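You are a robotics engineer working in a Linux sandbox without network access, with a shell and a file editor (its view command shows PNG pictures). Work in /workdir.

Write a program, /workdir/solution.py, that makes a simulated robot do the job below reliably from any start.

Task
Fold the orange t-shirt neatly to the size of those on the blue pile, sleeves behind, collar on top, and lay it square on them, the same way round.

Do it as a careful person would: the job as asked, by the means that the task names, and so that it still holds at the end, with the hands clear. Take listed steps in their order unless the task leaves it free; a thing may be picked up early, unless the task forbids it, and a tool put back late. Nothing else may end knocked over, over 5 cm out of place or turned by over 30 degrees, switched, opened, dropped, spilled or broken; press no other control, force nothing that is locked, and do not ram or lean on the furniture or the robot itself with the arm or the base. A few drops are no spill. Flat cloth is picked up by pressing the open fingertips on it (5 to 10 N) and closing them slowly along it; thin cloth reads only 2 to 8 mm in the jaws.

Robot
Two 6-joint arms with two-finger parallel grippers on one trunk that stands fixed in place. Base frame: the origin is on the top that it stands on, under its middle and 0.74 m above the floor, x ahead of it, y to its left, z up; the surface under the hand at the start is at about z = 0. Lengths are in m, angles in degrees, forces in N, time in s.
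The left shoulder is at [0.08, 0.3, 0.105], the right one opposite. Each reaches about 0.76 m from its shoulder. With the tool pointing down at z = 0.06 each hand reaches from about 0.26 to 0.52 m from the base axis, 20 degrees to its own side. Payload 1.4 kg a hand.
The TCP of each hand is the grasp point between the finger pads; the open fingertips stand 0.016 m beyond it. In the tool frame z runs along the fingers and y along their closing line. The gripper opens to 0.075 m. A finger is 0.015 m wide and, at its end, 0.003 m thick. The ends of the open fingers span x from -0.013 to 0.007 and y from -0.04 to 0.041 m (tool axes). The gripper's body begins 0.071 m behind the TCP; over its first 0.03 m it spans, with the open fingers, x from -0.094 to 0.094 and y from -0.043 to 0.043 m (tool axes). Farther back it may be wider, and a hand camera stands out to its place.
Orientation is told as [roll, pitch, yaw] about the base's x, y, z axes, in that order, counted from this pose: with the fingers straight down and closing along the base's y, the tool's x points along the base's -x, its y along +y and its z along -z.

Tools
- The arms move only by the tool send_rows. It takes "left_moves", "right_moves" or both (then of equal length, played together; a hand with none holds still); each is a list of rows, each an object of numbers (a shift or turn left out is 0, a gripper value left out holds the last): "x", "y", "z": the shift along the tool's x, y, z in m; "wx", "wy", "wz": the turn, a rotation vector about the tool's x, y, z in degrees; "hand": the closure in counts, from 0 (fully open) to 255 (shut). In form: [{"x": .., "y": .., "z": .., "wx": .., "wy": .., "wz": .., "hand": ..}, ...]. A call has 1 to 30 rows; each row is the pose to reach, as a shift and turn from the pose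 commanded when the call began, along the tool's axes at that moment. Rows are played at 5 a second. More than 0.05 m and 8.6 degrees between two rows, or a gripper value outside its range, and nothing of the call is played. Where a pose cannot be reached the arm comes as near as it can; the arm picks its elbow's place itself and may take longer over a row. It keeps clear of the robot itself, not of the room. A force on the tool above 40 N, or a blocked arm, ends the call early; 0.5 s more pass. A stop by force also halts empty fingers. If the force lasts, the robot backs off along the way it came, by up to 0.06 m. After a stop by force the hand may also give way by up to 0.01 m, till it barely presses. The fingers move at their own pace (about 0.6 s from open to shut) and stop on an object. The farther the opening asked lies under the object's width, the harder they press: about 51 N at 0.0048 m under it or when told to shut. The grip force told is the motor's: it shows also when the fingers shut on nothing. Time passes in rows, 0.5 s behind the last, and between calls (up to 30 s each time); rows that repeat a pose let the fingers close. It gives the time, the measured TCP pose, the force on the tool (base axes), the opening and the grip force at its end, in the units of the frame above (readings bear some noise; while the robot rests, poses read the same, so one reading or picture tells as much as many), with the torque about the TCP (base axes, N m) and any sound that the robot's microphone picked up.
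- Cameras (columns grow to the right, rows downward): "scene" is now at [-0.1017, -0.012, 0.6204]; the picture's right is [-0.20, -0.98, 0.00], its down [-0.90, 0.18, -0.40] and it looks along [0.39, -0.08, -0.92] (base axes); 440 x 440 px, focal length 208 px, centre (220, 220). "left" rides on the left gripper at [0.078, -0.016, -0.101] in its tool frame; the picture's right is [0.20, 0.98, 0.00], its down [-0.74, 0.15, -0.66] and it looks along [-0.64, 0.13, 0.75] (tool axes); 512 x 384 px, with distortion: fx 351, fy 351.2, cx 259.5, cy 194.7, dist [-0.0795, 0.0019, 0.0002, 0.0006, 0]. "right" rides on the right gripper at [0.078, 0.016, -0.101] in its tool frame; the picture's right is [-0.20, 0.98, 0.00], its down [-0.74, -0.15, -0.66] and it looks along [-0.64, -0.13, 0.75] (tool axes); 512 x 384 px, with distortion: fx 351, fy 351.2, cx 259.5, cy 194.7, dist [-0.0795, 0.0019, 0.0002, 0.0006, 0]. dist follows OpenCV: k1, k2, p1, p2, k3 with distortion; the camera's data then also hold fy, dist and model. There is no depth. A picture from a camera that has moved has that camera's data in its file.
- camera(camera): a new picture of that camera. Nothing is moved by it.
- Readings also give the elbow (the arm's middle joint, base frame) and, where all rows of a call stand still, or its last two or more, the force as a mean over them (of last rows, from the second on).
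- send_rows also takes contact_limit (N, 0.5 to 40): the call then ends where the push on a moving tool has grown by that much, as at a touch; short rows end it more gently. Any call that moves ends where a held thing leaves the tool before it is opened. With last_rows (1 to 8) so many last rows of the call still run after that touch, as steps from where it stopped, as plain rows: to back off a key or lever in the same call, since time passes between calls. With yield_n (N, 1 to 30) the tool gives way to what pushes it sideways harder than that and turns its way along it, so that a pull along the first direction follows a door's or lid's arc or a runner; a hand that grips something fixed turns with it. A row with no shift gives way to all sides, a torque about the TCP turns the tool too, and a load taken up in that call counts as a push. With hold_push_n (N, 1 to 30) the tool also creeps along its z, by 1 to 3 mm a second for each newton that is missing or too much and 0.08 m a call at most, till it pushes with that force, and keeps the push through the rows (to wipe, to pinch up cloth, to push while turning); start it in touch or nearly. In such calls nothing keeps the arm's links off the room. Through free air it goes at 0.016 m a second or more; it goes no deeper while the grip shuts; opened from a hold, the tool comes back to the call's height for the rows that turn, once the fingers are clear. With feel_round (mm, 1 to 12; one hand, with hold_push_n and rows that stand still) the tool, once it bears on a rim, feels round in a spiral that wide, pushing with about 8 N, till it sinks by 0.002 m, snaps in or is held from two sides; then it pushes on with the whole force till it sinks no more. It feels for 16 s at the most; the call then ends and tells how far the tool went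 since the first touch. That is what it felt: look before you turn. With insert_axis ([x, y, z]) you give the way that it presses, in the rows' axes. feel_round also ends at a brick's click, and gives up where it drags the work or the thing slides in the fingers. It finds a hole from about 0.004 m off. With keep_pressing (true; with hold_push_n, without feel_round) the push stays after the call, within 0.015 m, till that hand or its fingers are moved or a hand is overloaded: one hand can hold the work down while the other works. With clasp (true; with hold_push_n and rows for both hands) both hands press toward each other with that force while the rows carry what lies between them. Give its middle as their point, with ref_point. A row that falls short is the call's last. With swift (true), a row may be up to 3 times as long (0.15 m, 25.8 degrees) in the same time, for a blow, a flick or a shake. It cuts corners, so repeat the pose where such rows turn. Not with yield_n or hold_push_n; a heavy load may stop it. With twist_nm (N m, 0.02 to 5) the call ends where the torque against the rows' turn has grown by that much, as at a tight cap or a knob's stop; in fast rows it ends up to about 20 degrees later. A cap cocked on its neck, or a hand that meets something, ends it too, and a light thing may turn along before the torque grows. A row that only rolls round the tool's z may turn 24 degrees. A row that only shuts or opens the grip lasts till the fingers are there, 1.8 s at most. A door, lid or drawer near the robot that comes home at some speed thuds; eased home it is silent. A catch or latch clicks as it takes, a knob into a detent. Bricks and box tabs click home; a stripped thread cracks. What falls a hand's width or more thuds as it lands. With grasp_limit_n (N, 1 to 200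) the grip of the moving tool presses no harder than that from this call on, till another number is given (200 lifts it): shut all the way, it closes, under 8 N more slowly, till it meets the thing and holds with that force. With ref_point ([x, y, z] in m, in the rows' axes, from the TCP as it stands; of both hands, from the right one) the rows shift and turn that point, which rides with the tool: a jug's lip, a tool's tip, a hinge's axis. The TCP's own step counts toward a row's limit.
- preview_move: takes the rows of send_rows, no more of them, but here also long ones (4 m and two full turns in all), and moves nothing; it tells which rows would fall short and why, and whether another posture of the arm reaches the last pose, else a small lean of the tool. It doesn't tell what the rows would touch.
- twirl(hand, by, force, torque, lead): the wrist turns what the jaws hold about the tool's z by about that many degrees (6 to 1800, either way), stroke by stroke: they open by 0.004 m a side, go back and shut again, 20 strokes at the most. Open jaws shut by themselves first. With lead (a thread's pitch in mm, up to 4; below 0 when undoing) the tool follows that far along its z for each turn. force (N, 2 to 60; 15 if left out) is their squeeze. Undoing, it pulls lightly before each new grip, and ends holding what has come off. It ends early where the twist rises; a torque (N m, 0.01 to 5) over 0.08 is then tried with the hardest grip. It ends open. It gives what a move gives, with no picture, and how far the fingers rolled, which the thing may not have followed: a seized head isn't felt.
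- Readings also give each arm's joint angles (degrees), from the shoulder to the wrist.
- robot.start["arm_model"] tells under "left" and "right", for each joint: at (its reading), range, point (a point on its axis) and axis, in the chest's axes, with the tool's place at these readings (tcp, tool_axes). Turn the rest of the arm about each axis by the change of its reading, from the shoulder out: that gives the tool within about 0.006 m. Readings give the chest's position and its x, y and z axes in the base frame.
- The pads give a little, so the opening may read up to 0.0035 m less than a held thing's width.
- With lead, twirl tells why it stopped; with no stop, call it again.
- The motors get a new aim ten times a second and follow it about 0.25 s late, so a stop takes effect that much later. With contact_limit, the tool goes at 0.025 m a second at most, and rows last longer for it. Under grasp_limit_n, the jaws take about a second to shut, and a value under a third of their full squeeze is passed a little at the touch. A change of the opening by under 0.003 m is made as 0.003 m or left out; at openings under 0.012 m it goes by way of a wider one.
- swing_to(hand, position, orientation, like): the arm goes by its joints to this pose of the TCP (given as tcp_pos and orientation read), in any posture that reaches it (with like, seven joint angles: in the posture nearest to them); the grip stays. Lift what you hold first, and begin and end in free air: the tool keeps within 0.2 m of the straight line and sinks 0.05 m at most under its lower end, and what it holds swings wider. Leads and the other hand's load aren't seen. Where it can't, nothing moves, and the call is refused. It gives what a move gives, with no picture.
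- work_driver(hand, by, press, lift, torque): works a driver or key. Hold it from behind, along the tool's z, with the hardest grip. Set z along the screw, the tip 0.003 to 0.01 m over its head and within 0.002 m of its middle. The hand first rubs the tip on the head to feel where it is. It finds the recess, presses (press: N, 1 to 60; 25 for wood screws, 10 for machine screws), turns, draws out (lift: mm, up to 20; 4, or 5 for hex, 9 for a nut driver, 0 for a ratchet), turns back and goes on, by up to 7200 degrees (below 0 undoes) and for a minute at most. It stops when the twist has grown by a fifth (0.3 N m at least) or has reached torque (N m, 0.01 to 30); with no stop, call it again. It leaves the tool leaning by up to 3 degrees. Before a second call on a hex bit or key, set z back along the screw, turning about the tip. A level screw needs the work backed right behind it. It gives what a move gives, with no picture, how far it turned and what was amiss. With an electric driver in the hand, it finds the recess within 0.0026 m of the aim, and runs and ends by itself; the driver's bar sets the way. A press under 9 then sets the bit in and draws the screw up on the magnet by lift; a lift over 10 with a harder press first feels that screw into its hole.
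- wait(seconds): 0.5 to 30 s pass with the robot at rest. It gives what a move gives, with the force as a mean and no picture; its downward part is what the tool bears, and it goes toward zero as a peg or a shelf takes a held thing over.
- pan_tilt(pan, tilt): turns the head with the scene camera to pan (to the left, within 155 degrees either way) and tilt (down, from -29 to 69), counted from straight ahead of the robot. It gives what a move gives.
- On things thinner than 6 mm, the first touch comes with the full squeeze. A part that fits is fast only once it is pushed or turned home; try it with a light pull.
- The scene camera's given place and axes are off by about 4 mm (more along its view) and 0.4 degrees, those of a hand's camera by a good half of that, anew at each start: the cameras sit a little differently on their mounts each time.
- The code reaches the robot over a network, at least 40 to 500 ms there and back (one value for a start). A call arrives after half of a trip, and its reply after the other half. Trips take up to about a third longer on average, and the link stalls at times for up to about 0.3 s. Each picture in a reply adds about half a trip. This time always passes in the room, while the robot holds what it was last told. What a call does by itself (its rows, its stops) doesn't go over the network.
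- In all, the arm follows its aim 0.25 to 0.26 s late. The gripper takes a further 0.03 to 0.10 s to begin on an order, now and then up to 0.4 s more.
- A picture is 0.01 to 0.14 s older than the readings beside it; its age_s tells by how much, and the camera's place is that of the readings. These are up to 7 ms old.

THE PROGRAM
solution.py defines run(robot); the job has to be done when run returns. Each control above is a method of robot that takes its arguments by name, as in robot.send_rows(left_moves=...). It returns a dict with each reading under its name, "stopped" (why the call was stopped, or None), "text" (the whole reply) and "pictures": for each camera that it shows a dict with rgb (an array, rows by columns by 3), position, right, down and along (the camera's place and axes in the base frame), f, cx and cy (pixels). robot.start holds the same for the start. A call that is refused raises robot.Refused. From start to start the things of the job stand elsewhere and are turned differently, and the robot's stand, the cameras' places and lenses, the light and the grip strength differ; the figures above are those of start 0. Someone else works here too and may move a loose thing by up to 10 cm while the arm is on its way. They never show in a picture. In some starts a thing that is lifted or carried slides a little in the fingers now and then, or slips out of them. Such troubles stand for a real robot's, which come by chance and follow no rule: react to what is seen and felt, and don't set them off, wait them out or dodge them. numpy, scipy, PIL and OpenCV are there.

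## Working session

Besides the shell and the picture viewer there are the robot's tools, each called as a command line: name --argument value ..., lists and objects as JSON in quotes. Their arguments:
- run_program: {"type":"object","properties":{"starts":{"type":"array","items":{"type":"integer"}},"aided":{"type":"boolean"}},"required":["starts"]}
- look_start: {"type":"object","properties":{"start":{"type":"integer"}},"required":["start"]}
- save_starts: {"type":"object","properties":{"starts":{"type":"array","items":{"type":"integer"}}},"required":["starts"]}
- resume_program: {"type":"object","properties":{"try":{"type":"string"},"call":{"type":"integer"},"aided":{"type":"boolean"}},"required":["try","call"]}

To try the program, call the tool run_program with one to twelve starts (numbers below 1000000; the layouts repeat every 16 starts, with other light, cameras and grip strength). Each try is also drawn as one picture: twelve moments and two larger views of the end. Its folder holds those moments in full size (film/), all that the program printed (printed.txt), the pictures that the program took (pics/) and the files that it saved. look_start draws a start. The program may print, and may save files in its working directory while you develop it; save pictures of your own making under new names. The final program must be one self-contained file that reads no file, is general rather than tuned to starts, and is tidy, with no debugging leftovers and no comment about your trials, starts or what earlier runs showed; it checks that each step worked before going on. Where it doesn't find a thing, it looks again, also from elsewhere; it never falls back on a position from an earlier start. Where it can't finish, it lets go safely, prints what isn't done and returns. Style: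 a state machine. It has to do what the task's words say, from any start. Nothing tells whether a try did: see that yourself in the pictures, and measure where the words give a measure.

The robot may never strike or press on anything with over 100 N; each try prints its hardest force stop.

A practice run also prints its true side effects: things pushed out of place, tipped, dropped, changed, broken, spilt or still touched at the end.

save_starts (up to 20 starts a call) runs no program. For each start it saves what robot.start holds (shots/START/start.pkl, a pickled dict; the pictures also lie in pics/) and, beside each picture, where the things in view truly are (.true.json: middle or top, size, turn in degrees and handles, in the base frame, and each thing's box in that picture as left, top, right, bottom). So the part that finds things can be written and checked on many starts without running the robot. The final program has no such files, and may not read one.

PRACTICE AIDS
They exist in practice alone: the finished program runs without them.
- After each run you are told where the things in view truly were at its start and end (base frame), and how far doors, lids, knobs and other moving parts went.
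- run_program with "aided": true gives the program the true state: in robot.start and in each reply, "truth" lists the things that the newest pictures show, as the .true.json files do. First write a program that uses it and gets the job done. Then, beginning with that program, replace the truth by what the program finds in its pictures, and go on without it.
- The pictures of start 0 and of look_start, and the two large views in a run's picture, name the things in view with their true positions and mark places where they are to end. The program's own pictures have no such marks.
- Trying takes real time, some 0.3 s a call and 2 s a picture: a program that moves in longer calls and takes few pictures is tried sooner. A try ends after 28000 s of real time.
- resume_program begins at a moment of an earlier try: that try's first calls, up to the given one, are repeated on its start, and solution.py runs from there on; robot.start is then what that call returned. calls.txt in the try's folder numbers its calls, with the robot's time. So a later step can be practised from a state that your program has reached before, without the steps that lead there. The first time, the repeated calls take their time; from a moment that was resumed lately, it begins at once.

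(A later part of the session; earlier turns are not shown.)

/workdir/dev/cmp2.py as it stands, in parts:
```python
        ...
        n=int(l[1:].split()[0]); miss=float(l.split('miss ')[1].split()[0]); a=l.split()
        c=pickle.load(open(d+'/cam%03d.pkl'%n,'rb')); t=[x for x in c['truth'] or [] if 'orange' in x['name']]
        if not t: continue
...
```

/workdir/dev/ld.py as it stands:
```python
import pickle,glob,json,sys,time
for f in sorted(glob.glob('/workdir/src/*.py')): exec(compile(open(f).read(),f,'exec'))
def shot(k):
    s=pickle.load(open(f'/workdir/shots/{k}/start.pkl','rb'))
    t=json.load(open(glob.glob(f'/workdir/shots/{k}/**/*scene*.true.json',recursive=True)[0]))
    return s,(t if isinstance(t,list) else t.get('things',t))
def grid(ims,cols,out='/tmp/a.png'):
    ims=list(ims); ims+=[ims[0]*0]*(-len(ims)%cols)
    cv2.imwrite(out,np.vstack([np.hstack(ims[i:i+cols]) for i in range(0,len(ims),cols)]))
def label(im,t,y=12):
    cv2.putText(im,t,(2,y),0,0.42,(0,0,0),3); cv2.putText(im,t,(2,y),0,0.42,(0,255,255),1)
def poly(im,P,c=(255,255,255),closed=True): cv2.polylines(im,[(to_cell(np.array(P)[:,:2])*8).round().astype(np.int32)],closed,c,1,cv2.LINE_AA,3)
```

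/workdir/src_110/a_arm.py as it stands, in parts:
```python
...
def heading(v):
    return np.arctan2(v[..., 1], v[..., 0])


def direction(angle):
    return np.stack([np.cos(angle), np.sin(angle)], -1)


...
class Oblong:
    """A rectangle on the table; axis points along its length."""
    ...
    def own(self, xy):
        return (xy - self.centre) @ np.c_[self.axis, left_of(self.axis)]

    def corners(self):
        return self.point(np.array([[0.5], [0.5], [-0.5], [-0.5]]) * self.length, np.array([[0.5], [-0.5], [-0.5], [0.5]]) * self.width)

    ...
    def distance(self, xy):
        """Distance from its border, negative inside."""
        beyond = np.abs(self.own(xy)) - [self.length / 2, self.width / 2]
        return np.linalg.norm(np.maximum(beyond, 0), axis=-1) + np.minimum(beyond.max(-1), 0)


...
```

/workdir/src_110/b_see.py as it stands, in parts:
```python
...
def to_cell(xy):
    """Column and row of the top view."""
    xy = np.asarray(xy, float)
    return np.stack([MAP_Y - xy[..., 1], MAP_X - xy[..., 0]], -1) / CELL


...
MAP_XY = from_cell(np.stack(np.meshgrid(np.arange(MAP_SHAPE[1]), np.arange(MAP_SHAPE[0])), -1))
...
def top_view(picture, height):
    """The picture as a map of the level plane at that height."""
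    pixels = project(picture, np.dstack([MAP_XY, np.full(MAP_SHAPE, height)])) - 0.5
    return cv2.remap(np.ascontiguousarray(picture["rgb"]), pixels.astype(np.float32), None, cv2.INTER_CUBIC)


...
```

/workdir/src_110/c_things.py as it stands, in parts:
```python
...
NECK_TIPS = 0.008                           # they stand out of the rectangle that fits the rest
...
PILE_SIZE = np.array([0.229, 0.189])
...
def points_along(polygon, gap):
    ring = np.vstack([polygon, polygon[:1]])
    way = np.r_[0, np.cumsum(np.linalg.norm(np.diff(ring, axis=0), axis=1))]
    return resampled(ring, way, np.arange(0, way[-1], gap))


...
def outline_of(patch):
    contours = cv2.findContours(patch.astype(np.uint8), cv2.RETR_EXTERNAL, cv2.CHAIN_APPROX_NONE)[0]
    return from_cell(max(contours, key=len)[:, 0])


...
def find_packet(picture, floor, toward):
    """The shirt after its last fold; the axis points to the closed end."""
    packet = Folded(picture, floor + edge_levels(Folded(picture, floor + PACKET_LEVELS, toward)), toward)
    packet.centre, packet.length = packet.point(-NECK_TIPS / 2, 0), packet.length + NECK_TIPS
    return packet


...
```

```bash
cd /workdir; grep -l "EXC" runs/1[01]*/log.txt runs/09*/log.txt 2>/dev/null | head; sed -n '/^#20[0-9] /,/^#222 /p' runs/110_start280/log.txt | cut -c1-230 | head -60; grep -h "pile \[" runs/110_start280/log.txt | cut -c1-200; ls runs/110_start280/*.jpg | tr '\n' ' '; cat dev/dry.py; cat dev/fake.py | head -80
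```

```text
runs/101_start94/log.txt
runs/102_start94/log.txt
runs/103_start94/log.txt
runs/093_start33/log.txt
#200 t434 shift left [ 0.008 -0.014] fit 0.96 lag [-0.0019  0.0009 -0.0018] tilt 10
  201 send_rows t436.7 w2242 L [0.1344, -0.0117, 0.026] F[-0.6, 2.2, 9.4] w0.0476 g0 n=5
#201 t437 touch {'left': ([-0.0023, 0.0093, -0.0159], 9.4)}
  202 send_rows t439.6 w2269 L [0.1463, -0.0212, 0.0348] F[0.2, 1.2, -1.9] w0.0023 g40 n=10
#202 t440 held {'left': 0.0023}
  203 send_rows t442.5 w2295 L [0.3872, 0.0871, 0.4835] F[4.7, -1.5, 9.1] w0.0023 g40 n=9
#203 t442 lay [0.135 0.06 ] -7.0 depth 0.430 21 21
  204 send_rows t448.5 w2339 L [0.1395, 0.0545, 0.0246] F[0.6, 3.0, 1.4] w0.0020 g39 n=21
  205 send_rows t450.8 w2351 L [0.1384, 0.0552, 0.0944] F[1.9, -0.1, -0.9] w0.0600 g0 n=4
#205 t451 STATE assess
  206 send_rows t452.9 w2353 L [0.3866, 0.3093, 0.3462] F[-3.2, -2.9, -4.9] w0.0751 g0 n=5
  207 camera t452.9 w2354 scene oc [[0.593, 0.021, -0.052], [0.484, 0.125, 0.004], [0.168, 0.088, 0.001], [0.541, -0.012, 0.001]] neck [0.299, -0.003, 0.007] open 0.4 top 0.04
#207 t453 FIT 0.43 up 1 exp 0 [0.64, 0.73, 0.0, 0.0, 0.88, 1.0] hem 0.00
#207 t453 fold? hem None shoulder 0.27 sleeve 1.00
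#207 t453 holds {} doubts {}
#207 t453 STATE spread
  208 send_rows t456.8 w2357 L [0.4734, 0.1422, 0.0818] F[6.9, -1.8, 1.6] w0.0493 g0 R [0.1437, 0.0551, 0.0874] F[0.1, 1.5, 3.3] w0.0496 g0 n=9
  209 send_rows t457.9 w2360 L [0.4735, 0.1417, 0.0456] F[3.1, -0.2, 1.1] w0.0493 g0 R [0.1432, 0.0557, 0.0484] F[1.7, 2.4, 2.3] w0.0496 g0 n=1
  210 camera t457.9 w2363 left oc [[0.593, 0.021, -0.052], [0.485, 0.125, 0.004], [0.168, 0.088, 0.001], [0.541, -0.012, 0.001]] neck [0.299, -0.003, 0.007] open 0.4 top 0.04
#210 t458 shift left [ 0.01  -0.008] fit 0.90 lag [-0.0003 -0.0016  0.0002] tilt 16
  211 camera t457.9 w2367 right oc [[0.593, 0.021, -0.052], [0.485, 0.125, 0.004], [0.168, 0.088, 0.001], [0.541, -0.012, 0.001]] neck [0.299, -0.003, 0.007] open 0.4 top 0.04
#211 t458 shift right [-0.018  0.02 ] fit 0.91 lag [-0.0008 -0.0004 -0.0027] tilt 16
  212 send_rows t461.0 w2383 L [0.4848, 0.1321, 0.0213] F[2.4, -0.1, 5.4] w0.0496 g0 R [0.1238, 0.0763, 0.0259] F[0.2, 1.5, 7.4] w0.0496 g0 n=5
#212 t461 touch {'left': ([-0.0019, -0.0006, -0.0116], 5.4), 'right': ([0.0002, -0.0015, -0.0162], 7.4)}
  213 send_rows t464.2 w2412 L [0.476, 0.1127, 0.0349] F[-4.2, 2.0, -2.2] w0.0041 g37 R [0.145, 0.0838, 0.0362] F[-0.3, -3.2, -2.7] w0.0029 g49 n=11
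#213 t464 held {'left': 0.0041, 'right': 0.0029}
  214 send_rows t467.3 w2436 L [0.3975, 0.2456, 0.4879] F[3.3, 0.5, 7.5] w0.0038 g36 R [0.3776, -0.0979, 0.4884] F[1.2, 3.2, 7.4] w0.0029 g50 n=10
#214 t467 span 0.335 lag 0.0007
  215 send_rows t468.6 w2443 L [0.3965, 0.2599, 0.4847] F[2.7, -2.6, 7.4] w0.0038 g36 R [0.3777, -0.1111, 0.4855] F[2.2, 3.8, 5.8] w0.0029 g50 n=2
#215 t469 span 0.375 lag 0.0126
#215 t469 lay [0.18  0.255] 0.0 depth 0.390 20 22
  216 send_rows t475.2 w2482 L [0.1836, 0.4355, 0.0237] F[3.3, 0.7, 2.6] w0.0038 g36 R [0.1843, 0.0799, 0.0299] F[-1.1, -6.9, -0.3] w0.0026 g50 n=22
  217 send_rows t477.4 w2493 L [0.1832, 0.4387, 0.0942] F[0.0, -0.7, -1.9] w0.0597 g0 R [0.1816, 0.077, 0.0951] F[0.5, -0.4, -0.9] w0.0597 g0 n=4
#217 t477 STATE assess
  218 send_rows t480.6 w2496 L [0.3852, 0.3087, 0.3438] F[-2.6, 2.4, -4.9] w0.0751 g0 R [0.3856, -0.3086, 0.3444] F[2.7, 1.8, 6.9] w0.0745 g0 n=10
  219 camera t480.6 w2497 scene oc [[0.458, 0.489, 0.002], [0.179, 0.418, 0.007], [0.16, 0.072, 0.006], [0.589, 0.175, -0.031]] neck [0.389, 0.038, 0.002] open 0.96 top 0.023
#219 t481 WIDTH 0.14600000000000002
#219 t481 pile [ 0.205 -0.12 ] -168.0 0.229 0.189 0.5640000000000001 {'left': np.float64(0.5), 'right': np.float64(0.36)} {'left': np.float64(0.61), 'right': np.float64(0.47)}
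#219 t481 FIT 1.28 up 1 exp 0 [1.0, 1.0, 1.0, 0.41, 0.29, 1.0] hem 1.00
#219 t481 fold? hem 0 shoulder 1.00 sleeve 1.00
#219 t481 STATE fold_first_side
  220 send_rows t499.9 w2526 L [0.4405, 0.4669, 0.0842] F[7.0, 2.4, 2.5] w0.0481 g0 R [0.4587, 0.0907, 0.0849] F[3.2, 1.7, 1.9] w0.0397 g0 n=6
  221 send_rows t501.3 w2527 L [0.4447, 0.4666, 0.0467] F[-13.7, -4.2, -3.3] w0.0481 g0 R [0.4611, 0.093, 0.0502] F[-9.5, -6.4, -2.5] w0.0397 g0 n=2
  222 camera t501.3 w2528 left oc [[0.458, 0.489, 0.002], [0.179, 0.418, 0.007], [0.16, 0.072, 0.006], [0.589, 0.175, -0.031]] neck [0.389, 0.038, 0.002] open 0.96 top 0.023
#222 t501 shift left [0.006 0.008] fit 0.97 lag [-0.0023  0.0028 -0.0004] tilt 4
#5 t6 pile [ 0.22  -0.105] -162.0 0.229 0.189 0.5640000000000001 {'left': np.float64(0.5), 'right': np.float64(0.36)} {'left': np.float64(0.61), 'right': np.float64(0.47)}
#191 t419 TRUE mid [0.007 0.011] turn -4 size 0.159 x 0.213 neck [-0.078 -0.006] top 0.089 pile [0.226, -0.108] 109.0
#193 t423 TRUE mid [0.008 0.013] turn -5 size 0.159 x 0.209 neck [-0.078 -0.006] top 0.088 pile [0.226, -0.108] 109.0
#219 t481 pile [ 0.205 -0.12 ] -168.0 0.229 0.189 0.5640000000000001 {'left': np.float64(0.5), 'right': np.float64(0.36)} {'left': np.float64(0.61), 'right': np.float64(0.47)}
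#314 t732 TRUE mid [0.022 0.052] turn 1 size 0.173 x 0.183 neck [-0.089  0.088] top 0.087 pile [0.208, -0.169] 106.0
#316 t736 TRUE mid [0.019 0.049] turn 1 size 0.164 x 0.192 neck [-0.089  0.087] top 0.087 pile [0.208, -0.169] 106.0
runs/110_start280/t005_spre_0.30D.jpg runs/110_start280/t025_spre_0.58D.jpg runs/110_start280/t038_spre_0.64D.jpg runs/110_start280/t054_spre_0.48D.jpg runs/110_start280/t070_turn45_0.91D.jpg runs/110_start280/t085_turn23_0.85D.jpg runs/110_start280/t100_turn21_1.08D.jpg runs/110_start280/t113_turn30_1.19D.jpg runs/110_start280/t128_fold_0.98U.jpg runs/110_start280/t146_second_0.79.jpg runs/110_start280/t156_strip.jpg runs/110_start280/t170_crossed.jpg runs/110_start280/t171_packet.jpg runs/110_start280/t176_packet.jpg runs/110_start280/t196_packet.jpg runs/110_start280/t197_spre_0.39U.jpg runs/110_start280/t207_spre_0.43U.jpg runs/110_start280/t219_fold_1.28U.jpg runs/110_start280/t236_second_0.83.jpg runs/110_start280/t237_turn30_0.83D.jpg runs/110_start280/t252_fold_0.99U.jpg runs/110_start280/t269_second_0.84.jpg runs/110_start280/t279_strip.jpg runs/110_start280/t294_crossed.jpg runs/110_start280/t295_packet.jpg runs/110_start280/t300_packet.jpg runs/110_start280/t305_packet.jpg runs/110_start280/t319_packet.jpg # dry run with an ideal shirt: checks that every planned move is within reach.  args layout:hold
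import sys,os
sys.path.insert(0,'/workdir/dev')
from fake import Fake
exec(open('/workdir/dev/ld.py').read()); exec(open('/workdir/dev/dbg.py').read())
TIME_CAP=150; MOST_TROUBLES=2
import traceback as tb
_T=Trouble.__init__
def _ti(s,*a): _T(s,*a); s.args=(a[0]+" @"+">".join(f.name+str(f.lineno) for f in tb.extract_stack()[-12:-1] if "src" in f.filename),)
Trouble.__init__=_ti
sighted=lambda h,s,spot,*a:spot
real_lay=Held.lay_down; real_fold=fold_over; real_top=top_view; real_track=track_pile; real_go=let_go; real_stroke=stroke; real_init=Job.__init__
W={}
def draw(P,up):
    v=np.full(MAP_SHAPE+(3,),170,np.uint8); v[filled(W['job'].table.pile.corners())]=(40,80,160); v[filled(P)]=(200,90,40)
    if up is not None: v[filled(up)]=(230,230,230)
    return v
def init(self,r): real_init(self,r); W['job']=self
Job.__init__=init
top_view=lambda p,h: W['view'] if 'view' in W else real_top(p,h)
track_pile=lambda p,pile,top: pile
PRINT=np.array([[-.02,.12],[.02,.12],[.02,.15],[-.02,.15]])
def lay(self,l,d):
    real_lay(self,l,d); J=W['job']; st=sys._getframe(1).f_code.co_name
    O=SHIRT_OUTLINE
    if st in('spread','put_down'): hold=HANDLES[list(HOLDS[W['h']])]
    elif st=='turn_over': hold=HANDLES[list(J.take.hold)]
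    else: hold=J.planner.fold_hold; O=O.copy(); O[:,0]=J.planner.first_side*np.minimum(O[:,0]*J.planner.first_side,J.strip_width/2+0.007)
    P,up=as_held(hold,O); W['view']=draw(l.place(P),l.place(as_held(hold,PRINT)[0]) if up else None); W['l']=l
def taut(self,station,step):
    if len(self.sides)==2:
        self.span=W.get('span',0.42) if step>0.03 else self.span+0.01; self.go([station])
Held.pull_taut=taut; Held.lay_down=lay
def fold(h,i,r):
    real_fold(h,i,r); J=W['job']
    if len(r)==2: O=SHIRT_OUTLINE.copy(); O[:,0]=O[:,0].clip(-J.strip_width/2-0.006,J.strip_width/2+0.006); W['view']=draw(W['l'].place(as_held(J.planner.fold_hold,O)[0]),None)
fold_over=fold
def show(p): W['p']=p; W['view']=draw(p.corners(),Oblong(p.point(0.03,0),p.axis,0.04,0.04).corners())
def go(h,sides,gap=0.028):
    if sys._getframe(1).f_code.co_name=='carry': W.setdefault('p0',W['p']); W['trail']=W['job'].way._paths(W['job'].way._way()); show(W['job'].goal())
    elif gap>0.03 and len(sides)==2: a=-W['job'].down; show(Oblong((h.tip('left')+h.tip('right'))[:2]/2+0.0675*a,a,0.225,W['job'].strip_width+0.02))
    real_go(h,sides,gap)
let_go=go
def stroke(h,side,grip,end,turn,above):
    real_stroke(h,side,grip,end,turn,above); W.setdefault('p0',W['p'])
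    if above<0: show(W['p'].moved(end,direction(heading(W['p'].axis)+turn/1.1))); W['p1']=W['p']
seen_on_pile=lambda p,h,g,t:g.moved(g.point(-0.012,0.008),g.axis+0.04*left_of(g.axis))
real_cc=choose_crossing
def choose_crossing(h,p,s,f): W['strip']=s; return real_cc(h,p,s,f)
def one(a):
    st,h=(a.split(':')+['0'])[:2]; W.clear(); W["span"]=[0.25,0.34,0.45,0.5][(int(st)+int(h))%4]; W['h']=int(h)
    d=f'/tmp/fk_start{st}_{h}'; os.makedirs(d,exist_ok=True); os.chdir(d); os.system('rm -f *.jpg *.pkl')
    f=Fake(int(st)); t0=time.process_time(); out=sys.stdout; sys.stdout=open(os.devnull,'w'); run(f); sys.stdout=out
    L=open('log.txt').read().split('\n')
    print(a,'clock',round(f.r['clock']),'cpu %.0f'%(time.process_time()-t0),' '.join(g.split('_')[1] for g in sorted(glob.glob('t*.jpg')) if 'watch' not in g).replace('.jpg',''),'|',L[-2].split()[-1],'|',' '.join(' '.join(l.split()[2:]) for l in L if ' crossing' in l or ' CARRY' in l),*{'\n     '+' '.join(l.split()[2:]) for l in L if 'TROUBLE' in l or 'Error' in l},flush=True)
    im=np.full(MAP_SHAPE+(3,),60,np.uint8); T=W['job'].table
    poly(im,[[0,T.edge['left']],[T.far,T.edge['left']],[T.far,-T.edge['right']],[0,-T.edge['right']]],(120,120,120))
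    for o in ROBOT_FEET: poly(im,o.corners(),(200,200,200))
    poly(im,T.pile.corners(),(255,100,0))
    if 'strip' in W: poly(im,W['strip'].corners(),(0,255,255))
    if 'p0' in W:
        poly(im,W['p0'].corners(),(0,140,255))
        if 'p1' in W: poly(im,W['p1'].corners(),(0,255,0))
        if 'trail' in W:
            for a_,b_ in zip(*W['trail'].values()): poly(im,[a_[0],b_[0]],(150,150,250),False)
    im=cv2.resize(im[60:410,60:540],None,fx=0.9,fy=0.9,interpolation=cv2.INTER_AREA); label(im,a); return im
if __name__=='__main__':
    import multiprocessing as mp
    with mp.Pool(min(os.cpu_count(),8)) as p: grid(p.map(one,sys.argv[1:],1),4)
# dry run of solution.py against a robot that only follows rows and replays one picture
import sys,os,pickle,numpy as np,runpy
from scipy.spatial.transform import Rotation as Rot
class Fake:
    class Refused(Exception): pass
    def __init__(s,st,pics=None):
        s.start=pickle.load(open(f'/workdir/shots/{st}/start.pkl','rb')); s.r={k:v for k,v in s.start.items() if k!='pictures'}; s.r['text']=''; s.pics=pics
    def pan_tilt(s,**k): return dict(s.r)
    def wait(s,**k): return dict(s.r)
    def swing_to(s,hand,position,orientation): s.r[hand+'_tcp_pos']=position; s.r[hand+'_orientation']=orientation; return dict(s.r)
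    def camera(s,camera):
        if s.pics and camera=='scene':
            d=pickle.load(open(s.pics.pop(0) if len(s.pics)>1 else s.pics[0],'rb')); return {'pictures':{camera:d['pic']},'truth':d['truth'],'stopped':None}
        return {'pictures':{camera:s.start['pictures'][camera]},'stopped':None}
    def send_rows(s,swift=False,**k):
        R0=np.diag([-1.,1,-1]); sc=3 if swift else 1
        for h in ('left','right'):
            rows=k.get(h+'_moves')
            if not rows: continue
            assert len(rows)<=30
            lp=np.zeros(3); lr=Rot.identity()
            for r in rows:
                p=np.array([r[a] for a in 'xyz']); w=Rot.from_rotvec([r['w'+a] for a in 'xyz'],degrees=True)
                assert np.linalg.norm(p-lp)<=0.05*sc and np.degrees((w*lr.inv()).magnitude())<=8.6*sc,(p-lp,np.degrees((w*lr.inv()).magnitude()))
                lp,lr=p,w
            R=Rot.from_euler('xyz',s.r[h+'_orientation'],degrees=True).as_matrix()@R0
            s.r[h+'_tcp_pos']=list((np.array(s.r[h+'_tcp_pos'])+R@lp).round(5)); s.r[h+'_orientation']=list(Rot.from_matrix(R@lr.as_matrix()@R0).as_euler('xyz',degrees=True))
            s.r[h+'_tcp_pos']=[float(v) for v in s.r[h+'_tcp_pos']]
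            s.r[h+'_gripper_width']=max(0.004,0.075*(1-rows[-1]['hand']/255)); s.r[h+'_grip_force']=50; n=len(rows)
        s.r['clock']+=0.2*n+0.7
        return dict(s.r)
if __name__=='__main__':
    for st in sys.argv[1:]:
        os.makedirs(f'/tmp/fk_start{st}',exist_ok=True); os.chdir(f'/tmp/fk_start{st}')
        f=Fake(int(st)); runpy.run_path('/workdir/solution.py')['run'](f); print(st,'clock',round(f.r['clock']))
```

```bash
cd /workdir && for d in runs/108_* runs/109_* runs/110_*; do [ -f $d/log.txt ] && echo "$d: $(grep -h 'TROUBLE' $d/log.txt | sed 's/.*TROUBLE //' | cut -c1-50 | sort | uniq -c | tr '\n' ';' | tr -s ' ')"; done; nproc
```

```text
runs/108_start224: 
runs/108_start225: 
runs/108_start228: 
runs/108_start230:  1 a move ended early: stopped in row 21 (right hand);
runs/108_start231: 
runs/108_start232:  1 a move ended early: stopped in row 7 (right hand):;
runs/108_start234: 
runs/108_start235: 
runs/108_start236:  1 a move ended early: stopped in row 2 (left hand): ;
runs/108_start237:  1 the cloth cannot be laid where there is room for i;
runs/108_start238: 
runs/108_start239: 
runs/109_start240: 
runs/109_start242:  1 a move ended early: stopped in row 8 (left hand): ; 2 the fingers keep closing on nothing;
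runs/109_start243: 
runs/109_start245:  1 a move ended early: it fell short;
runs/109_start248:  1 a move ended early: stopped in row 18 (right hand); 6 the hands cannot carry the shirt to the pile;
runs/109_start249:  1 a move ended early: stopped in row 10 (left hand):; 1 a move ended early: stopped in row 10 (right hand); 1 a move ended early: stopped in row 19 (left hand):; 2 the hands cannot fold the strip where it lies;
runs/109_start251:  1 a move ended early: stopped in row 15 (right hand); 1 a move ended early: stopped in row 6 (right hand):;
runs/109_start253: 
runs/109_start255:  1 a move ended early: it fell short;
runs/109_start264: 
runs/109_start267:  1 a move ended early: it fell short; 1 a move ended early: stopped in row 12 (right hand); 1 a move ended early: stopped in row 2 (right hand):;
runs/109_start269: 
runs/110_start272: 
runs/110_start277: 
runs/110_start280: 
runs/110_start283:  1 a move ended early: it fell short; 1 it found no way there; nothing moved; 1 the arms would come too near each other;
runs/110_start285:  1 the arms would come too near each other;
runs/110_start287: 
runs/110_start296:  1 a move ended early: stopped in row 7 (left hand): ; 4 the hands cannot fold the strip where it lies;
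runs/110_start299:  1 a move ended early: stopped in row 15 (left hand):;
runs/110_start301: 
runs/110_start312:  1 a move ended early: stopped in row 1 (right hand):; 1 the fingers keep closing on nothing;
runs/110_start315: 
runs/110_start317:  3 the hands cannot carry the shirt to the pile;
2
```

```bash
cd /workdir && cat > dev/onpile.py <<'E'
import glob,re,sys
for d in sorted(sum([glob.glob('/workdir/runs/%s_*'%r) for r in sys.argv[1:]],[]),key=lambda d:(int(d.split('start')[1])%16,d)):
    try: L=open(d+'/log.txt').read().split('\n')
    except: continue
    st=int(d.split('start')[1]); last=None; carry=''; seen=[]; pre=''
    for i,l in enumerate(L):
        if ' CARRY ' in l: carry=re.search(r' z \[(\S+)\s+(\S+)',l).groups()
        if ' STATE carry' in l: last=i; seen=[]
        if ' SEEN ' in l: seen.append(' '.join(l.split()[3:]).replace('array','').replace("'",''))
        if ' PACKET ' in l:
            if last is not None:
                nxt=[x.split()[-1] for x in L[i:i+6] if ' STATE ' in x][:1]
                col=[x.split()[-1] for x in L[i:i+3] if ' COLLAR ' in x]
                print('L%d'%(st%16),d.split('/')[-1].replace('_start','/'),l.split()[1],carry,'pre',pre,'|',' '.join(l.split()[3:]).replace('print True ',''),'col',col,nxt,'n',len(seen)); last=None
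            pre=' '.join(l.split()[3:6])
E
python3 dev/onpile.py 108 109 110
```

```text
L0 109/240 t752 ('0.1', '0.22') pre 0.226 x 0.169 | 0.215 x 0.176 fill 0.95 over 0.010 miss 0.033 off [0.014 0.006] turn 7 col ['0.019'] ['learn'] n 3
L1 108/225 t272 ('0.1', '0.22') pre 0.224 x 0.181 | 0.236 x 0.176 fill 0.98 over 0.007 miss 0.018 off [0.001 0.01 ] turn 1 col ['0.003'] ['finish'] n 1
L2 109/242 t493 ('0.1', '0.22') pre 0.222 x 0.189 | 0.223 x 0.194 fill 0.95 over 0.010 miss 0.467 off [-0.143 0.276] turn -81 col ['0.015'] ['carry'] n 0
L2 109/242 t544 ('0.1', '0.22') pre 0.223 x 0.194 | 0.240 x 0.211 fill 0.91 over 0.015 miss 0.021 off [-0.002 0.006] turn -2 col ['0.002'] ['learn'] n 3
L3 109/243 t255 ('0.1', '0.22') pre 0.219 x 0.182 | 0.218 x 0.191 fill 0.97 over 0.006 miss 0.009 off [ 0.003 -0.005] turn 0 col ['0.013'] ['finish'] n 1
L4 108/228 t454 ('0.1', '0.22') pre 0.222 x 0.187 | 0.211 x 0.201 fill 0.98 over 0.011 miss 0.013 off [ 0.002 -0.004] turn -1 col ['0.007'] ['finish'] n 1
L6 108/230 t295 ('0.1', '0.22') pre 0.237 x 0.178 | 0.233 x 0.199 fill 0.97 over 0.016 miss 0.017 off [0.009 0.005] turn -4 col ['0.001'] ['finish'] n 3
L7 108/231 t226 ('0.15', '0.19') pre 0.232 x 0.185 | 0.229 x 0.201 fill 0.97 over 0.011 miss 0.008 off [ 0.003 -0.001] turn 0 col ['0.005'] ['finish'] n 1
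L8 108/232 t370 ('0.245', '0.19') pre 0.217 x 0.190 | 0.209 x 0.216 fill 0.95 over 0.007 miss 0.021 off [0.007 0.005] turn -2 col ['0.003'] ['assess'] n 2
L8 108/232 t661 ('0.245', '0.19') pre 0.209 x 0.194 | 0.207 x 0.230 fill 0.95 over 0.011 miss 0.029 off [-0.004 0.007] turn 1 col ['0.005'] ['assess'] n 1
L8 109/264 t290 ('0.245', '0.19') pre 0.216 x 0.187 | 0.208 x 0.225 fill 0.96 over 0.012 miss 0.031 off [-0.001 0.009] turn -2 col ['0.009'] ['learn'] n 1
L8 109/264 t615 ('0.245', '0.19') pre 0.208 x 0.186 | 0.198 x 0.210 fill 0.96 over 0.010 miss 0.019 off [-0.001 0. ] turn 1 col ['0.003'] ['learn'] n 1
L8 110/280 t429 ('0.245', '0.16') pre 0.230 x 0.184 | 0.201 x 0.236 fill 0.92 over 0.008 miss 0.045 off [0.014 0.013] turn -5 col ['0.036'] ['learn'] n 2
L8 110/280 t741 ('0.245', '0.175') pre 0.238 x 0.175 | 0.225 x 0.203 fill 0.95 over 0.012 miss 0.020 off [-0.004 0.009] turn -2 col ['0.010'] ['finish'] n 2
L9 109/249 t615 ('0.1', '0.22') pre 0.218 x 0.178 | 0.223 x 0.188 fill 0.97 over 0.006 miss 0.013 off [0.003 0.001] turn -4 col ['0.004'] ['finish'] n 2
L10 108/234 t319 ('0.1', '0.22') pre 0.212 x 0.189 | 0.219 x 0.202 fill 0.96 over 0.012 miss 0.015 off [-0.007 0.006] turn -1 col ['0.005'] ['finish'] n 1
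L11 108/235 t388 ('0.1', '0.22') pre 0.234 x 0.175 | 0.200 x 0.168 fill 0.70 over 0.015 print False miss 0.035 off [ 0.02 -0.024] turn 0 col ['0.039'] ['assess'] n 3
L11 108/235 t772 ('0.1', '0.22') pre 0.238 x 0.185 | 0.255 x 0.207 fill 0.91 over 0.013 miss 0.053 off [ 0.012 -0.037] turn -3 col ['0.020'] ['assess'] n 1
L11 109/251 t303 ('0.1', '0.22') pre 0.240 x 0.172 | 0.253 x 0.208 fill 0.94 over 0.016 miss 0.033 off [-0.002 -0.012] turn -6 col ['0.029'] ['learn'] n 1
L11 109/251 t850 ('0.1', '0.22') pre 0.236 x 0.180 | 0.235 x 0.225 fill 0.97 over 0.014 miss 0.025 off [-0.013 -0.003] turn 2 col ['0.011'] ['learn'] n 1
L11 109/267 t630 ('0.1', '0.22') pre 0.232 x 0.173 | 0.230 x 0.176 fill 0.98 over 0.011 miss 0.290 off [-0.244 0.18 ] turn 24 col ['0.010'] ['carry'] n 0
L11 109/267 t654 ('0.1', '0.22') pre 0.230 x 0.176 | 0.240 x 0.211 fill 0.93 over 0.014 miss 0.025 off [-0.002 -0.006] turn -4 col ['0.026'] ['learn'] n 1
L11 110/283 t358 ('0.1', '0.22') pre 0.227 x 0.181 | 0.216 x 0.211 fill 0.96 over 0.015 miss 0.030 off [-0.019 0.013] turn -2 col ['0.003'] ['learn'] n 1
L11 110/283 t758 ('0.1', '0.22') pre 0.231 x 0.182 | 0.230 x 0.186 fill 0.95 over 0.009 miss 0.300 off [-0.249 0.227] turn 25 col ['0.010'] ['carry'] n 0
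L11 110/283 t787 ('0.1', '0.22') pre 0.230 x 0.186 | 0.219 x 0.206 fill 0.94 over 0.011 miss 0.027 off [ 0.003 -0.019] turn 0 col ['0.021'] ['learn'] n 1
L11 110/299 t380 ('0.1', '0.22') pre 0.236 x 0.177 | 0.241 x 0.228 fill 0.94 over 0.012 miss 0.037 off [-0.006 -0.013] turn -2 col ['0.006'] ['learn'] n 1
L11 110/315 t237 ('0.1', '0.22') pre 0.231 x 0.173 | 0.246 x 0.200 fill 0.88 over 0.014 miss 0.050 off [ 0.02 -0.039] turn 2 col ['0.024'] ['learn'] n 1
L11 110/315 t478 ('0.1', '0.22') pre 0.216 x 0.178 | 0.211 x 0.209 fill 0.97 over 0.012 miss 0.020 off [-0.001 0.009] turn 0 col ['0.018'] ['finish'] n 1
L12 108/236 t266 ('0.1', '0.22') pre 0.229 x 0.179 | 0.224 x 0.197 fill 0.98 over 0.012 miss 0.007 off [-0.004 0.002] turn 0 col ['0.019'] ['finish'] n 1
L13 108/237 t466 ('0.245', '0.19') pre 0.228 x 0.180 | 0.229 x 0.210 fill 0.95 over 0.012 miss 0.030 off [ 0.02 -0.002] turn 5 col ['0.024'] ['assess'] n 3
L13 108/237 t754 ('0.245', '0.19') pre 0.229 x 0.181 | 0.228 x 0.207 fill 0.96 over 0.012 miss 0.028 off [ 0.017 -0.002] turn 6 col ['0.019'] ['assess'] n 3
L13 109/253 t327 ('0.245', '0.22') pre 0.231 x 0.178 | 0.232 x 0.214 fill 0.95 over 0.013 miss 0.035 off [-0.001 0.011] turn -6 col ['0.024'] ['learn'] n 1
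L13 109/253 t734 ('0.245', '0.22') pre 0.237 x 0.170 | 0.234 x 0.195 fill 0.96 over 0.011 miss 0.010 off [ 0.004 -0.001] turn 2 col ['0.030'] ['finish'] n 1
L13 109/269 t466 ('0.245', '0.22') pre 0.230 x 0.195 | 0.233 x 0.218 fill 0.95 over 0.013 miss 0.020 off [0.004 0.004] turn -0 col ['0.051'] ['learn'] n 3
L13 110/285 t754 ('0.245', '0.22') pre 0.225 x 0.168 | 0.218 x 0.217 fill 0.92 over 0.011 miss 0.026 off [0.003 0.002] turn -5 col ['0.007'] ['learn'] n 3
L13 110/301 t826 ('0.245', '0.22') pre 0.234 x 0.169 | 0.224 x 0.211 fill 0.95 over 0.014 miss 0.032 off [0.008 0.003] turn -10 col ['0.029'] ['learn'] n 3
L13 110/317 t652 ('0.245', '0.22') pre 0.213 x 0.165 | 0.209 x 0.214 fill 0.93 over 0.011 miss 0.031 off [0.004 0.002] turn -8 col ['0.006'] ['learn'] n 3
L14 108/238 t216 ('0.1', '0.22') pre 0.229 x 0.171 | 0.227 x 0.185 fill 0.98 over 0.009 miss 0.010 off [0.002 0.001] turn -4 col ['0.002'] ['finish'] n 1
L15 108/239 t301 ('0.17', '0.19') pre 0.218 x 0.184 | 0.216 x 0.200 fill 0.97 over 0.012 miss 0.020 off [-0.008 -0.004] turn 3 col ['0.035'] ['assess'] n 1
L15 109/255 t277 ('0.17', '0.19') pre 0.219 x 0.176 | 0.213 x 0.211 fill 0.95 over 0.010 miss 0.017 off [-0.007 -0.002] turn -1 col ['0.025'] ['finish'] n 1
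L15 110/287 t325 ('0.17', '0.19') pre 0.221 x 0.177 | 0.216 x 0.188 fill 0.97 over 0.008 miss 0.011 off [ 0. -0.002] turn -2 col ['0.012'] ['finish'] n 2
```

```bash
cd /workdir && ls runs/110_start317 | grep -v pkl | tr '\n' ' '; cat > dev/t_edges.py <<'E'
import glob,re,sys,pickle
exec(open('/workdir/dev/ld.py').read())
ims=[]
for d in sorted(sum([glob.glob('/workdir/runs/%s_*'%r) for r in sys.argv[1:]],[]),key=lambda d:(int(d.split('start')[1])%16,d)):
    try: L=open(d+'/log.txt').read().split('\n')
    except: continue
    st=int(d.split('start')[1]); last=None; pile=None
    for i,l in enumerate(L):
        m=re.search(r' pile \[\s*(\S+)\s+(\S+?)\s*\] (\S+) 0.229',l)
        if m: pile=Oblong([float(m[1]),float(m[2])],direction(np.radians(float(m[3]))),*PILE_SIZE)
        if ' STATE carry' in l: last=i
        if ' PACKET ' in l and last is not None:
            last=None; n=int(l.split()[0][1:]); miss=float(l.split('miss ')[1].split()[0])
            if miss>0.1: continue
            D=pickle.load(open(d+'/cam%03d.pkl'%n,'rb')); pic=D['pic']
            b=[x for x in D['truth'] if 'blue' in x['name']]
            p=find_packet(pic,0.042,-pile.axis)
            o=pile.own(outline_of(p.patch)); pts=pile.own(MAP_XY[p.patch])
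            lo,hi=np.percentile(pts,[0.5,99.5],axis=0); hi[0]+=NECK_TIPS
            hull=points_along(cv2.convexHull(outline_of(p.patch).astype(np.float32))[:,0],0.004); dist=pile.distance(hull)
            w=[np.ptp(pts[np.abs(pts[:,0]-a)<0.01,1]) for a in (-0.07,0,0.06)]
            t=[x for x in D['truth'] if 'orange' in x['name']][0]
            print('L%d'%(st%16),d.split('/')[-1].replace('_start','/'),n,'%.3fx%.3f fill %.2f miss %.3f'%(p.length,p.width,p.fill,miss),'edges',np.r_[hi-PILE_SIZE/2,-lo-PILE_SIZE/2].round(3),'box',(hi-lo).round(3),'hull %.3f %.3f'%(dist.min(),dist.max()),'w',np.round(w,3),t.get('size'))
            if st%16 in (8,11,13):
                v=np.ascontiguousarray(top_view(pic,0.056)[...,::-1]); poly(v,pile.corners(),(255,255,255))
                c=to_cell(pile.centre); M=cv2.getRotationMatrix2D((float(c[0]),float(c[1])),-np.degrees(heading(pile.axis)),1.5); M[:,2]+=np.array([120,120])-c
                im=cv2.warpAffine(v,M,(240,240),flags=cv2.INTER_CUBIC); label(im,'%d/%d %.3f'%(st,n,miss)); ims.append(im)
print(t)
grid(ims,6)
E
python3 dev/t_edges.py 108 109 110; cat dev/ld.py | head -30
```

```text
calls.txt film film.png log.txt pics printed.txt solution.py t005_spre_0.31D.jpg t020_turn45_0.70D.jpg t037_turn23_0.60D.jpg t052_turn21_1.02D.jpg t066_turn30_1.23D.jpg t080_fold_0.96U.jpg t097_second_0.84.jpg t107_strip.jpg t121_crossed.jpg t122_packet.jpg t125_packet.jpg t128_packet.jpg t131_spre_0.39D.jpg t141_spre_0.45D.jpg t154_spre_0.59D.jpg t167_spre_0.50D.jpg t184_turn54_0.86D.jpg t198_turn23_0.91D.jpg t212_turn21_0.81D.jpg t227_turn30_1.36D.jpg t241_fold_0.94U.jpg t257_second_0.88.jpg t267_strip.jpg t281_crossed.jpg t282_packet.jpg t287_packet.jpg t304_packet.jpg t305_spre_0.40U.jpg t315_spre_0.42D.jpg t334_spre_0.54D.jpg L0 109/240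 368 0.215x0.176 fill 0.95 miss 0.033 edges [-0.021 -0.008  0.009  0.004] box [0.217 0.185] hull -0.036 0.013 w [0.173 0.187 0.177] None
L1 108/225 142 0.236x0.176 fill 0.98 miss 0.018 edges [ 0.004 -0.015  0.005  0.003] box [0.238 0.177] hull -0.023 0.010 w [0.175 0.178 0.182] None
L2 109/242 289 0.240x0.211 fill 0.91 miss 0.021 edges [0.012 0.006 0.003 0.017] box [0.244 0.212] hull -0.027 0.021 w [0.214 0.214 0.16 ] None
L3 109/243 111 0.218x0.191 fill 0.97 miss 0.009 edges [-0.006  0.005 -0.002 -0.004] box [0.22 0.19] hull -0.028 0.007 w [0.188 0.194 0.193] None
L4 108/228 221 0.211x0.201 fill 0.98 miss 0.013 edges [-0.012  0.01  -0.008  0.002] box [0.21  0.202] hull -0.019 0.017 w [0.186 0.212 0.204] None
L6 108/230 163 0.233x0.199 fill 0.97 miss 0.017 edges [-0.006  0.002  0.01   0.015] box [0.233 0.206] hull -0.022 0.022 w [0.194 0.205 0.206] None
L7 108/231 117 0.229x0.201 fill 0.97 miss 0.008 edges [-0.001  0.008  0.003  0.007] box [0.231 0.204] hull -0.020 0.011 w [0.192 0.205 0.209] None
L8 108/232 197 0.209x0.216 fill 0.95 miss 0.021 edges [-0.016  0.008 -0.003  0.02 ] box [0.21  0.217] hull -0.027 0.024 w [0.205 0.221 0.222] None
L8 108/232 351 0.207x0.230 fill 0.95 miss 0.029 edges [-0.005  0.019 -0.015  0.027] box [0.209 0.235] hull -0.019 0.032 w [0.211 0.226 0.244] None
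L8 109/264 161 0.208x0.225 fill 0.96 miss 0.031 edges [-0.007  0.01  -0.013  0.031] box [0.208 0.23 ] hull -0.017 0.039 w [0.206 0.223 0.244] None
L8 109/264 335 0.198x0.210 fill 0.96 miss 0.019 edges [-0.014  0.012 -0.017  0.013] box [0.197 0.214] hull -0.024 0.019 w [0.193 0.215 0.211] None
L8 110/280 196 0.201x0.236 fill 0.92 miss 0.045 edges [-0.022  0.009 -0.001  0.043] box [0.206 0.24 ] hull -0.034 0.048 w [0.214 0.244 0.243] None
L8 110/280 319 0.223x0.204 fill 0.95 miss 0.020 edges [ 0.004 -0.002 -0.007  0.021] box [0.225 0.209] hull -0.024 0.027 w [0.187 0.201 0.214] None
L9 109/249 340 0.223x0.188 fill 0.97 miss 0.013 edges [-0.009  0.001  0.003  0.002] box [0.224 0.192] hull -0.027 0.010 w [0.193 0.191 0.188] None
L10 108/234 176 0.219x0.202 fill 0.96 miss 0.015 edges [ 0.005  0.002 -0.013  0.015] box [0.221 0.207] hull -0.016 0.022 w [0.186 0.202 0.215] None
L11 108/235 225 0.200x0.168 fill 0.70 miss 0.035 edges [-0.027  0.008  0.003 -0.024] box [0.205 0.172] hull -0.055 0.017 w [0.091 0.168 0.155] None
L11 108/235 454 0.257x0.206 fill 0.90 miss 0.053 edges [-0.001  0.034  0.036 -0.013] box [0.264 0.209] hull -0.030 0.049 w [0.211 0.197 0.181] None
L11 109/251 159 0.253x0.207 fill 0.94 miss 0.033 edges [0.016 0.016 0.014 0.006] box [0.259 0.211] hull -0.016 0.022 w [0.199 0.211 0.202] None
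L11 109/251 481 0.235x0.225 fill 0.97 miss 0.025 edges [ 0.025  0.019 -0.     0.016] box [0.254 0.224] hull -0.021 0.027 w [0.2   0.228 0.227] None
L11 109/267 368 0.240x0.211 fill 0.93 miss 0.025 edges [0.008 0.013 0.011 0.011] box [0.248 0.214] hull -0.020 0.019 w [0.191 0.214 0.212] None
L11 110/283 201 0.215x0.211 fill 0.96 miss 0.030 edges [ 0.022 -0.003 -0.026  0.025] box [0.225 0.211] hull -0.035 0.031 w [0.185 0.216 0.216] None
L11 110/283 431 0.219x0.206 fill 0.94 miss 0.027 edges [-0.021  0.032  0.02  -0.015] box [0.228 0.206] hull -0.029 0.044 w [0.2   0.209 0.217] None
L11 110/299 192 0.241x0.228 fill 0.94 miss 0.037 edges [0.014 0.029 0.005 0.009] box [0.249 0.228] hull -0.021 0.033 w [0.208 0.232 0.229] None
L11 110/315 131 0.246x0.200 fill 0.88 miss 0.050 edges [-0.005  0.038  0.039 -0.03 ] box [0.263 0.197] hull -0.042 0.050 w [0.202 0.189 0.167] None
L11 110/315 272 0.211x0.209 fill 0.97 miss 0.020 edges [-0.007 -0.002 -0.002  0.022] box [0.22  0.209] hull -0.028 0.026 w [0.202 0.214 0.22 ] None
L12 108/236 145 0.224x0.197 fill 0.98 miss 0.007 edges [ 0.004  0.005 -0.007  0.007] box [0.226 0.2  ] hull -0.014 0.014 w [0.195 0.197 0.207] None
L13 108/237 227 0.229x0.210 fill 0.95 miss 0.030 edges [-0.016  0.012  0.027  0.007] box [0.241 0.208] hull -0.033 0.035 w [0.211 0.21  0.205] None
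L13 108/237 369 0.228x0.207 fill 0.96 miss 0.028 edges [-0.012  0.011  0.025  0.003] box [0.242 0.204] hull -0.028 0.035 w [0.207 0.205 0.208] None
L13 109/253 181 0.232x0.214 fill 0.95 miss 0.035 edges [ 0.004  0.002 -0.002  0.031] box [0.231 0.223] hull -0.018 0.039 w [0.199 0.222 0.226] None
L13 109/253 412 0.234x0.195 fill 0.96 miss 0.010 edges [0.    0.005 0.011 0.003] box [0.24  0.197] hull -0.019 0.018 w [0.198 0.2   0.194] None
L13 109/269 219 0.233x0.218 fill 0.95 miss 0.020 edges [0.001 0.01  0.01  0.02 ] box [0.241 0.219] hull -0.018 0.024 w [0.214 0.224 0.218] None
L13 110/285 433 0.218x0.217 fill 0.92 miss 0.026 edges [-0.007  0.01  -0.002  0.026] box [0.22  0.225] hull -0.021 0.034 w [0.176 0.215 0.236] None
L13 110/301 461 0.224x0.211 fill 0.95 miss 0.032 edges [-0.008  0.01   0.003  0.025] box [0.224 0.224] hull -0.022 0.033 w [0.194 0.223 0.225] None
L13 110/317 304 0.209x0.214 fill 0.93 miss 0.031 edges [-0.013  0.008 -0.006  0.024] box [0.21  0.221] hull -0.024 0.032 w [0.176 0.215 0.235] None
L14 108/238 107 0.227x0.185 fill 0.98 miss 0.010 edges [-0.003 -0.005  0.002  0.004] box [0.228 0.189] hull -0.018 0.008 w [0.175 0.185 0.194] None
L15 108/239 136 0.216x0.200 fill 0.97 miss 0.020 edges [ 0.005  0.01  -0.009  0.001] box [0.225 0.2  ] hull -0.022 0.012 w [0.19  0.2   0.204] None
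L15 109/255 146 0.213x0.211 fill 0.95 miss 0.017 edges [ 0.001  0.014 -0.015  0.014] box [0.214 0.217] hull -0.020 0.020 w [0.188 0.208 0.228] None
L15 110/287 145 0.216x0.188 fill 0.98 miss 0.011 edges [-0.006  0.001 -0.007 -0.002] box [0.217 0.188] hull -0.025 0.005 w [0.179 0.191 0.191] None
{'name': 'orange t-shirt', 'centre': [0.294, -0.182, 0.054], 'corners': [[0.381, -0.272, 0.059], [0.392, -0.105, 0.059], [0.201, -0.092, 0.049], [0.191, -0.28, 0.045]], 'top_z': 0.083, 'own_corners': [[0.198, -0.185, 0.048], [0.209, -0.153, 0.051], [0.28, -0.154, 0.053], [0.273, -0.161, 0.058]], 'lies_open': 0.28, 'neck': [0.183, -0.184, 0.048]}
import pickle,glob,json,sys,time
for f in sorted(glob.glob('/workdir/src/*.py')): exec(compile(open(f).read(),f,'exec'))
def shot(k):
    s=pickle.load(open(f'/workdir/shots/{k}/start.pkl','rb'))
    t=json.load(open(glob.glob(f'/workdir/shots/{k}/**/*scene*.true.json',recursive=True)[0]))
    return s,(t if isinstance(t,list) else t.get('things',t))
def grid(ims,cols,out='/tmp/a.png'):
    ims=list(ims); ims+=[ims[0]*0]*(-len(ims)%cols)
    cv2.imwrite(out,np.vstack([np.hstack(ims[i:i+cols]) for i in range(0,len(ims),cols)]))
def label(im,t,y=12):
    cv2.putText(im,t,(2,y),0,0.42,(0,0,0),3); cv2.putText(im,t,(2,y),0,0.42,(0,255,255),1)
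def poly(im,P,c=(255,255,255),closed=True): cv2.polylines(im,[(to_cell(np.array(P)[:,:2])*8).round().astype(np.int32)],closed,c,1,cv2.LINE_AA,3)
```

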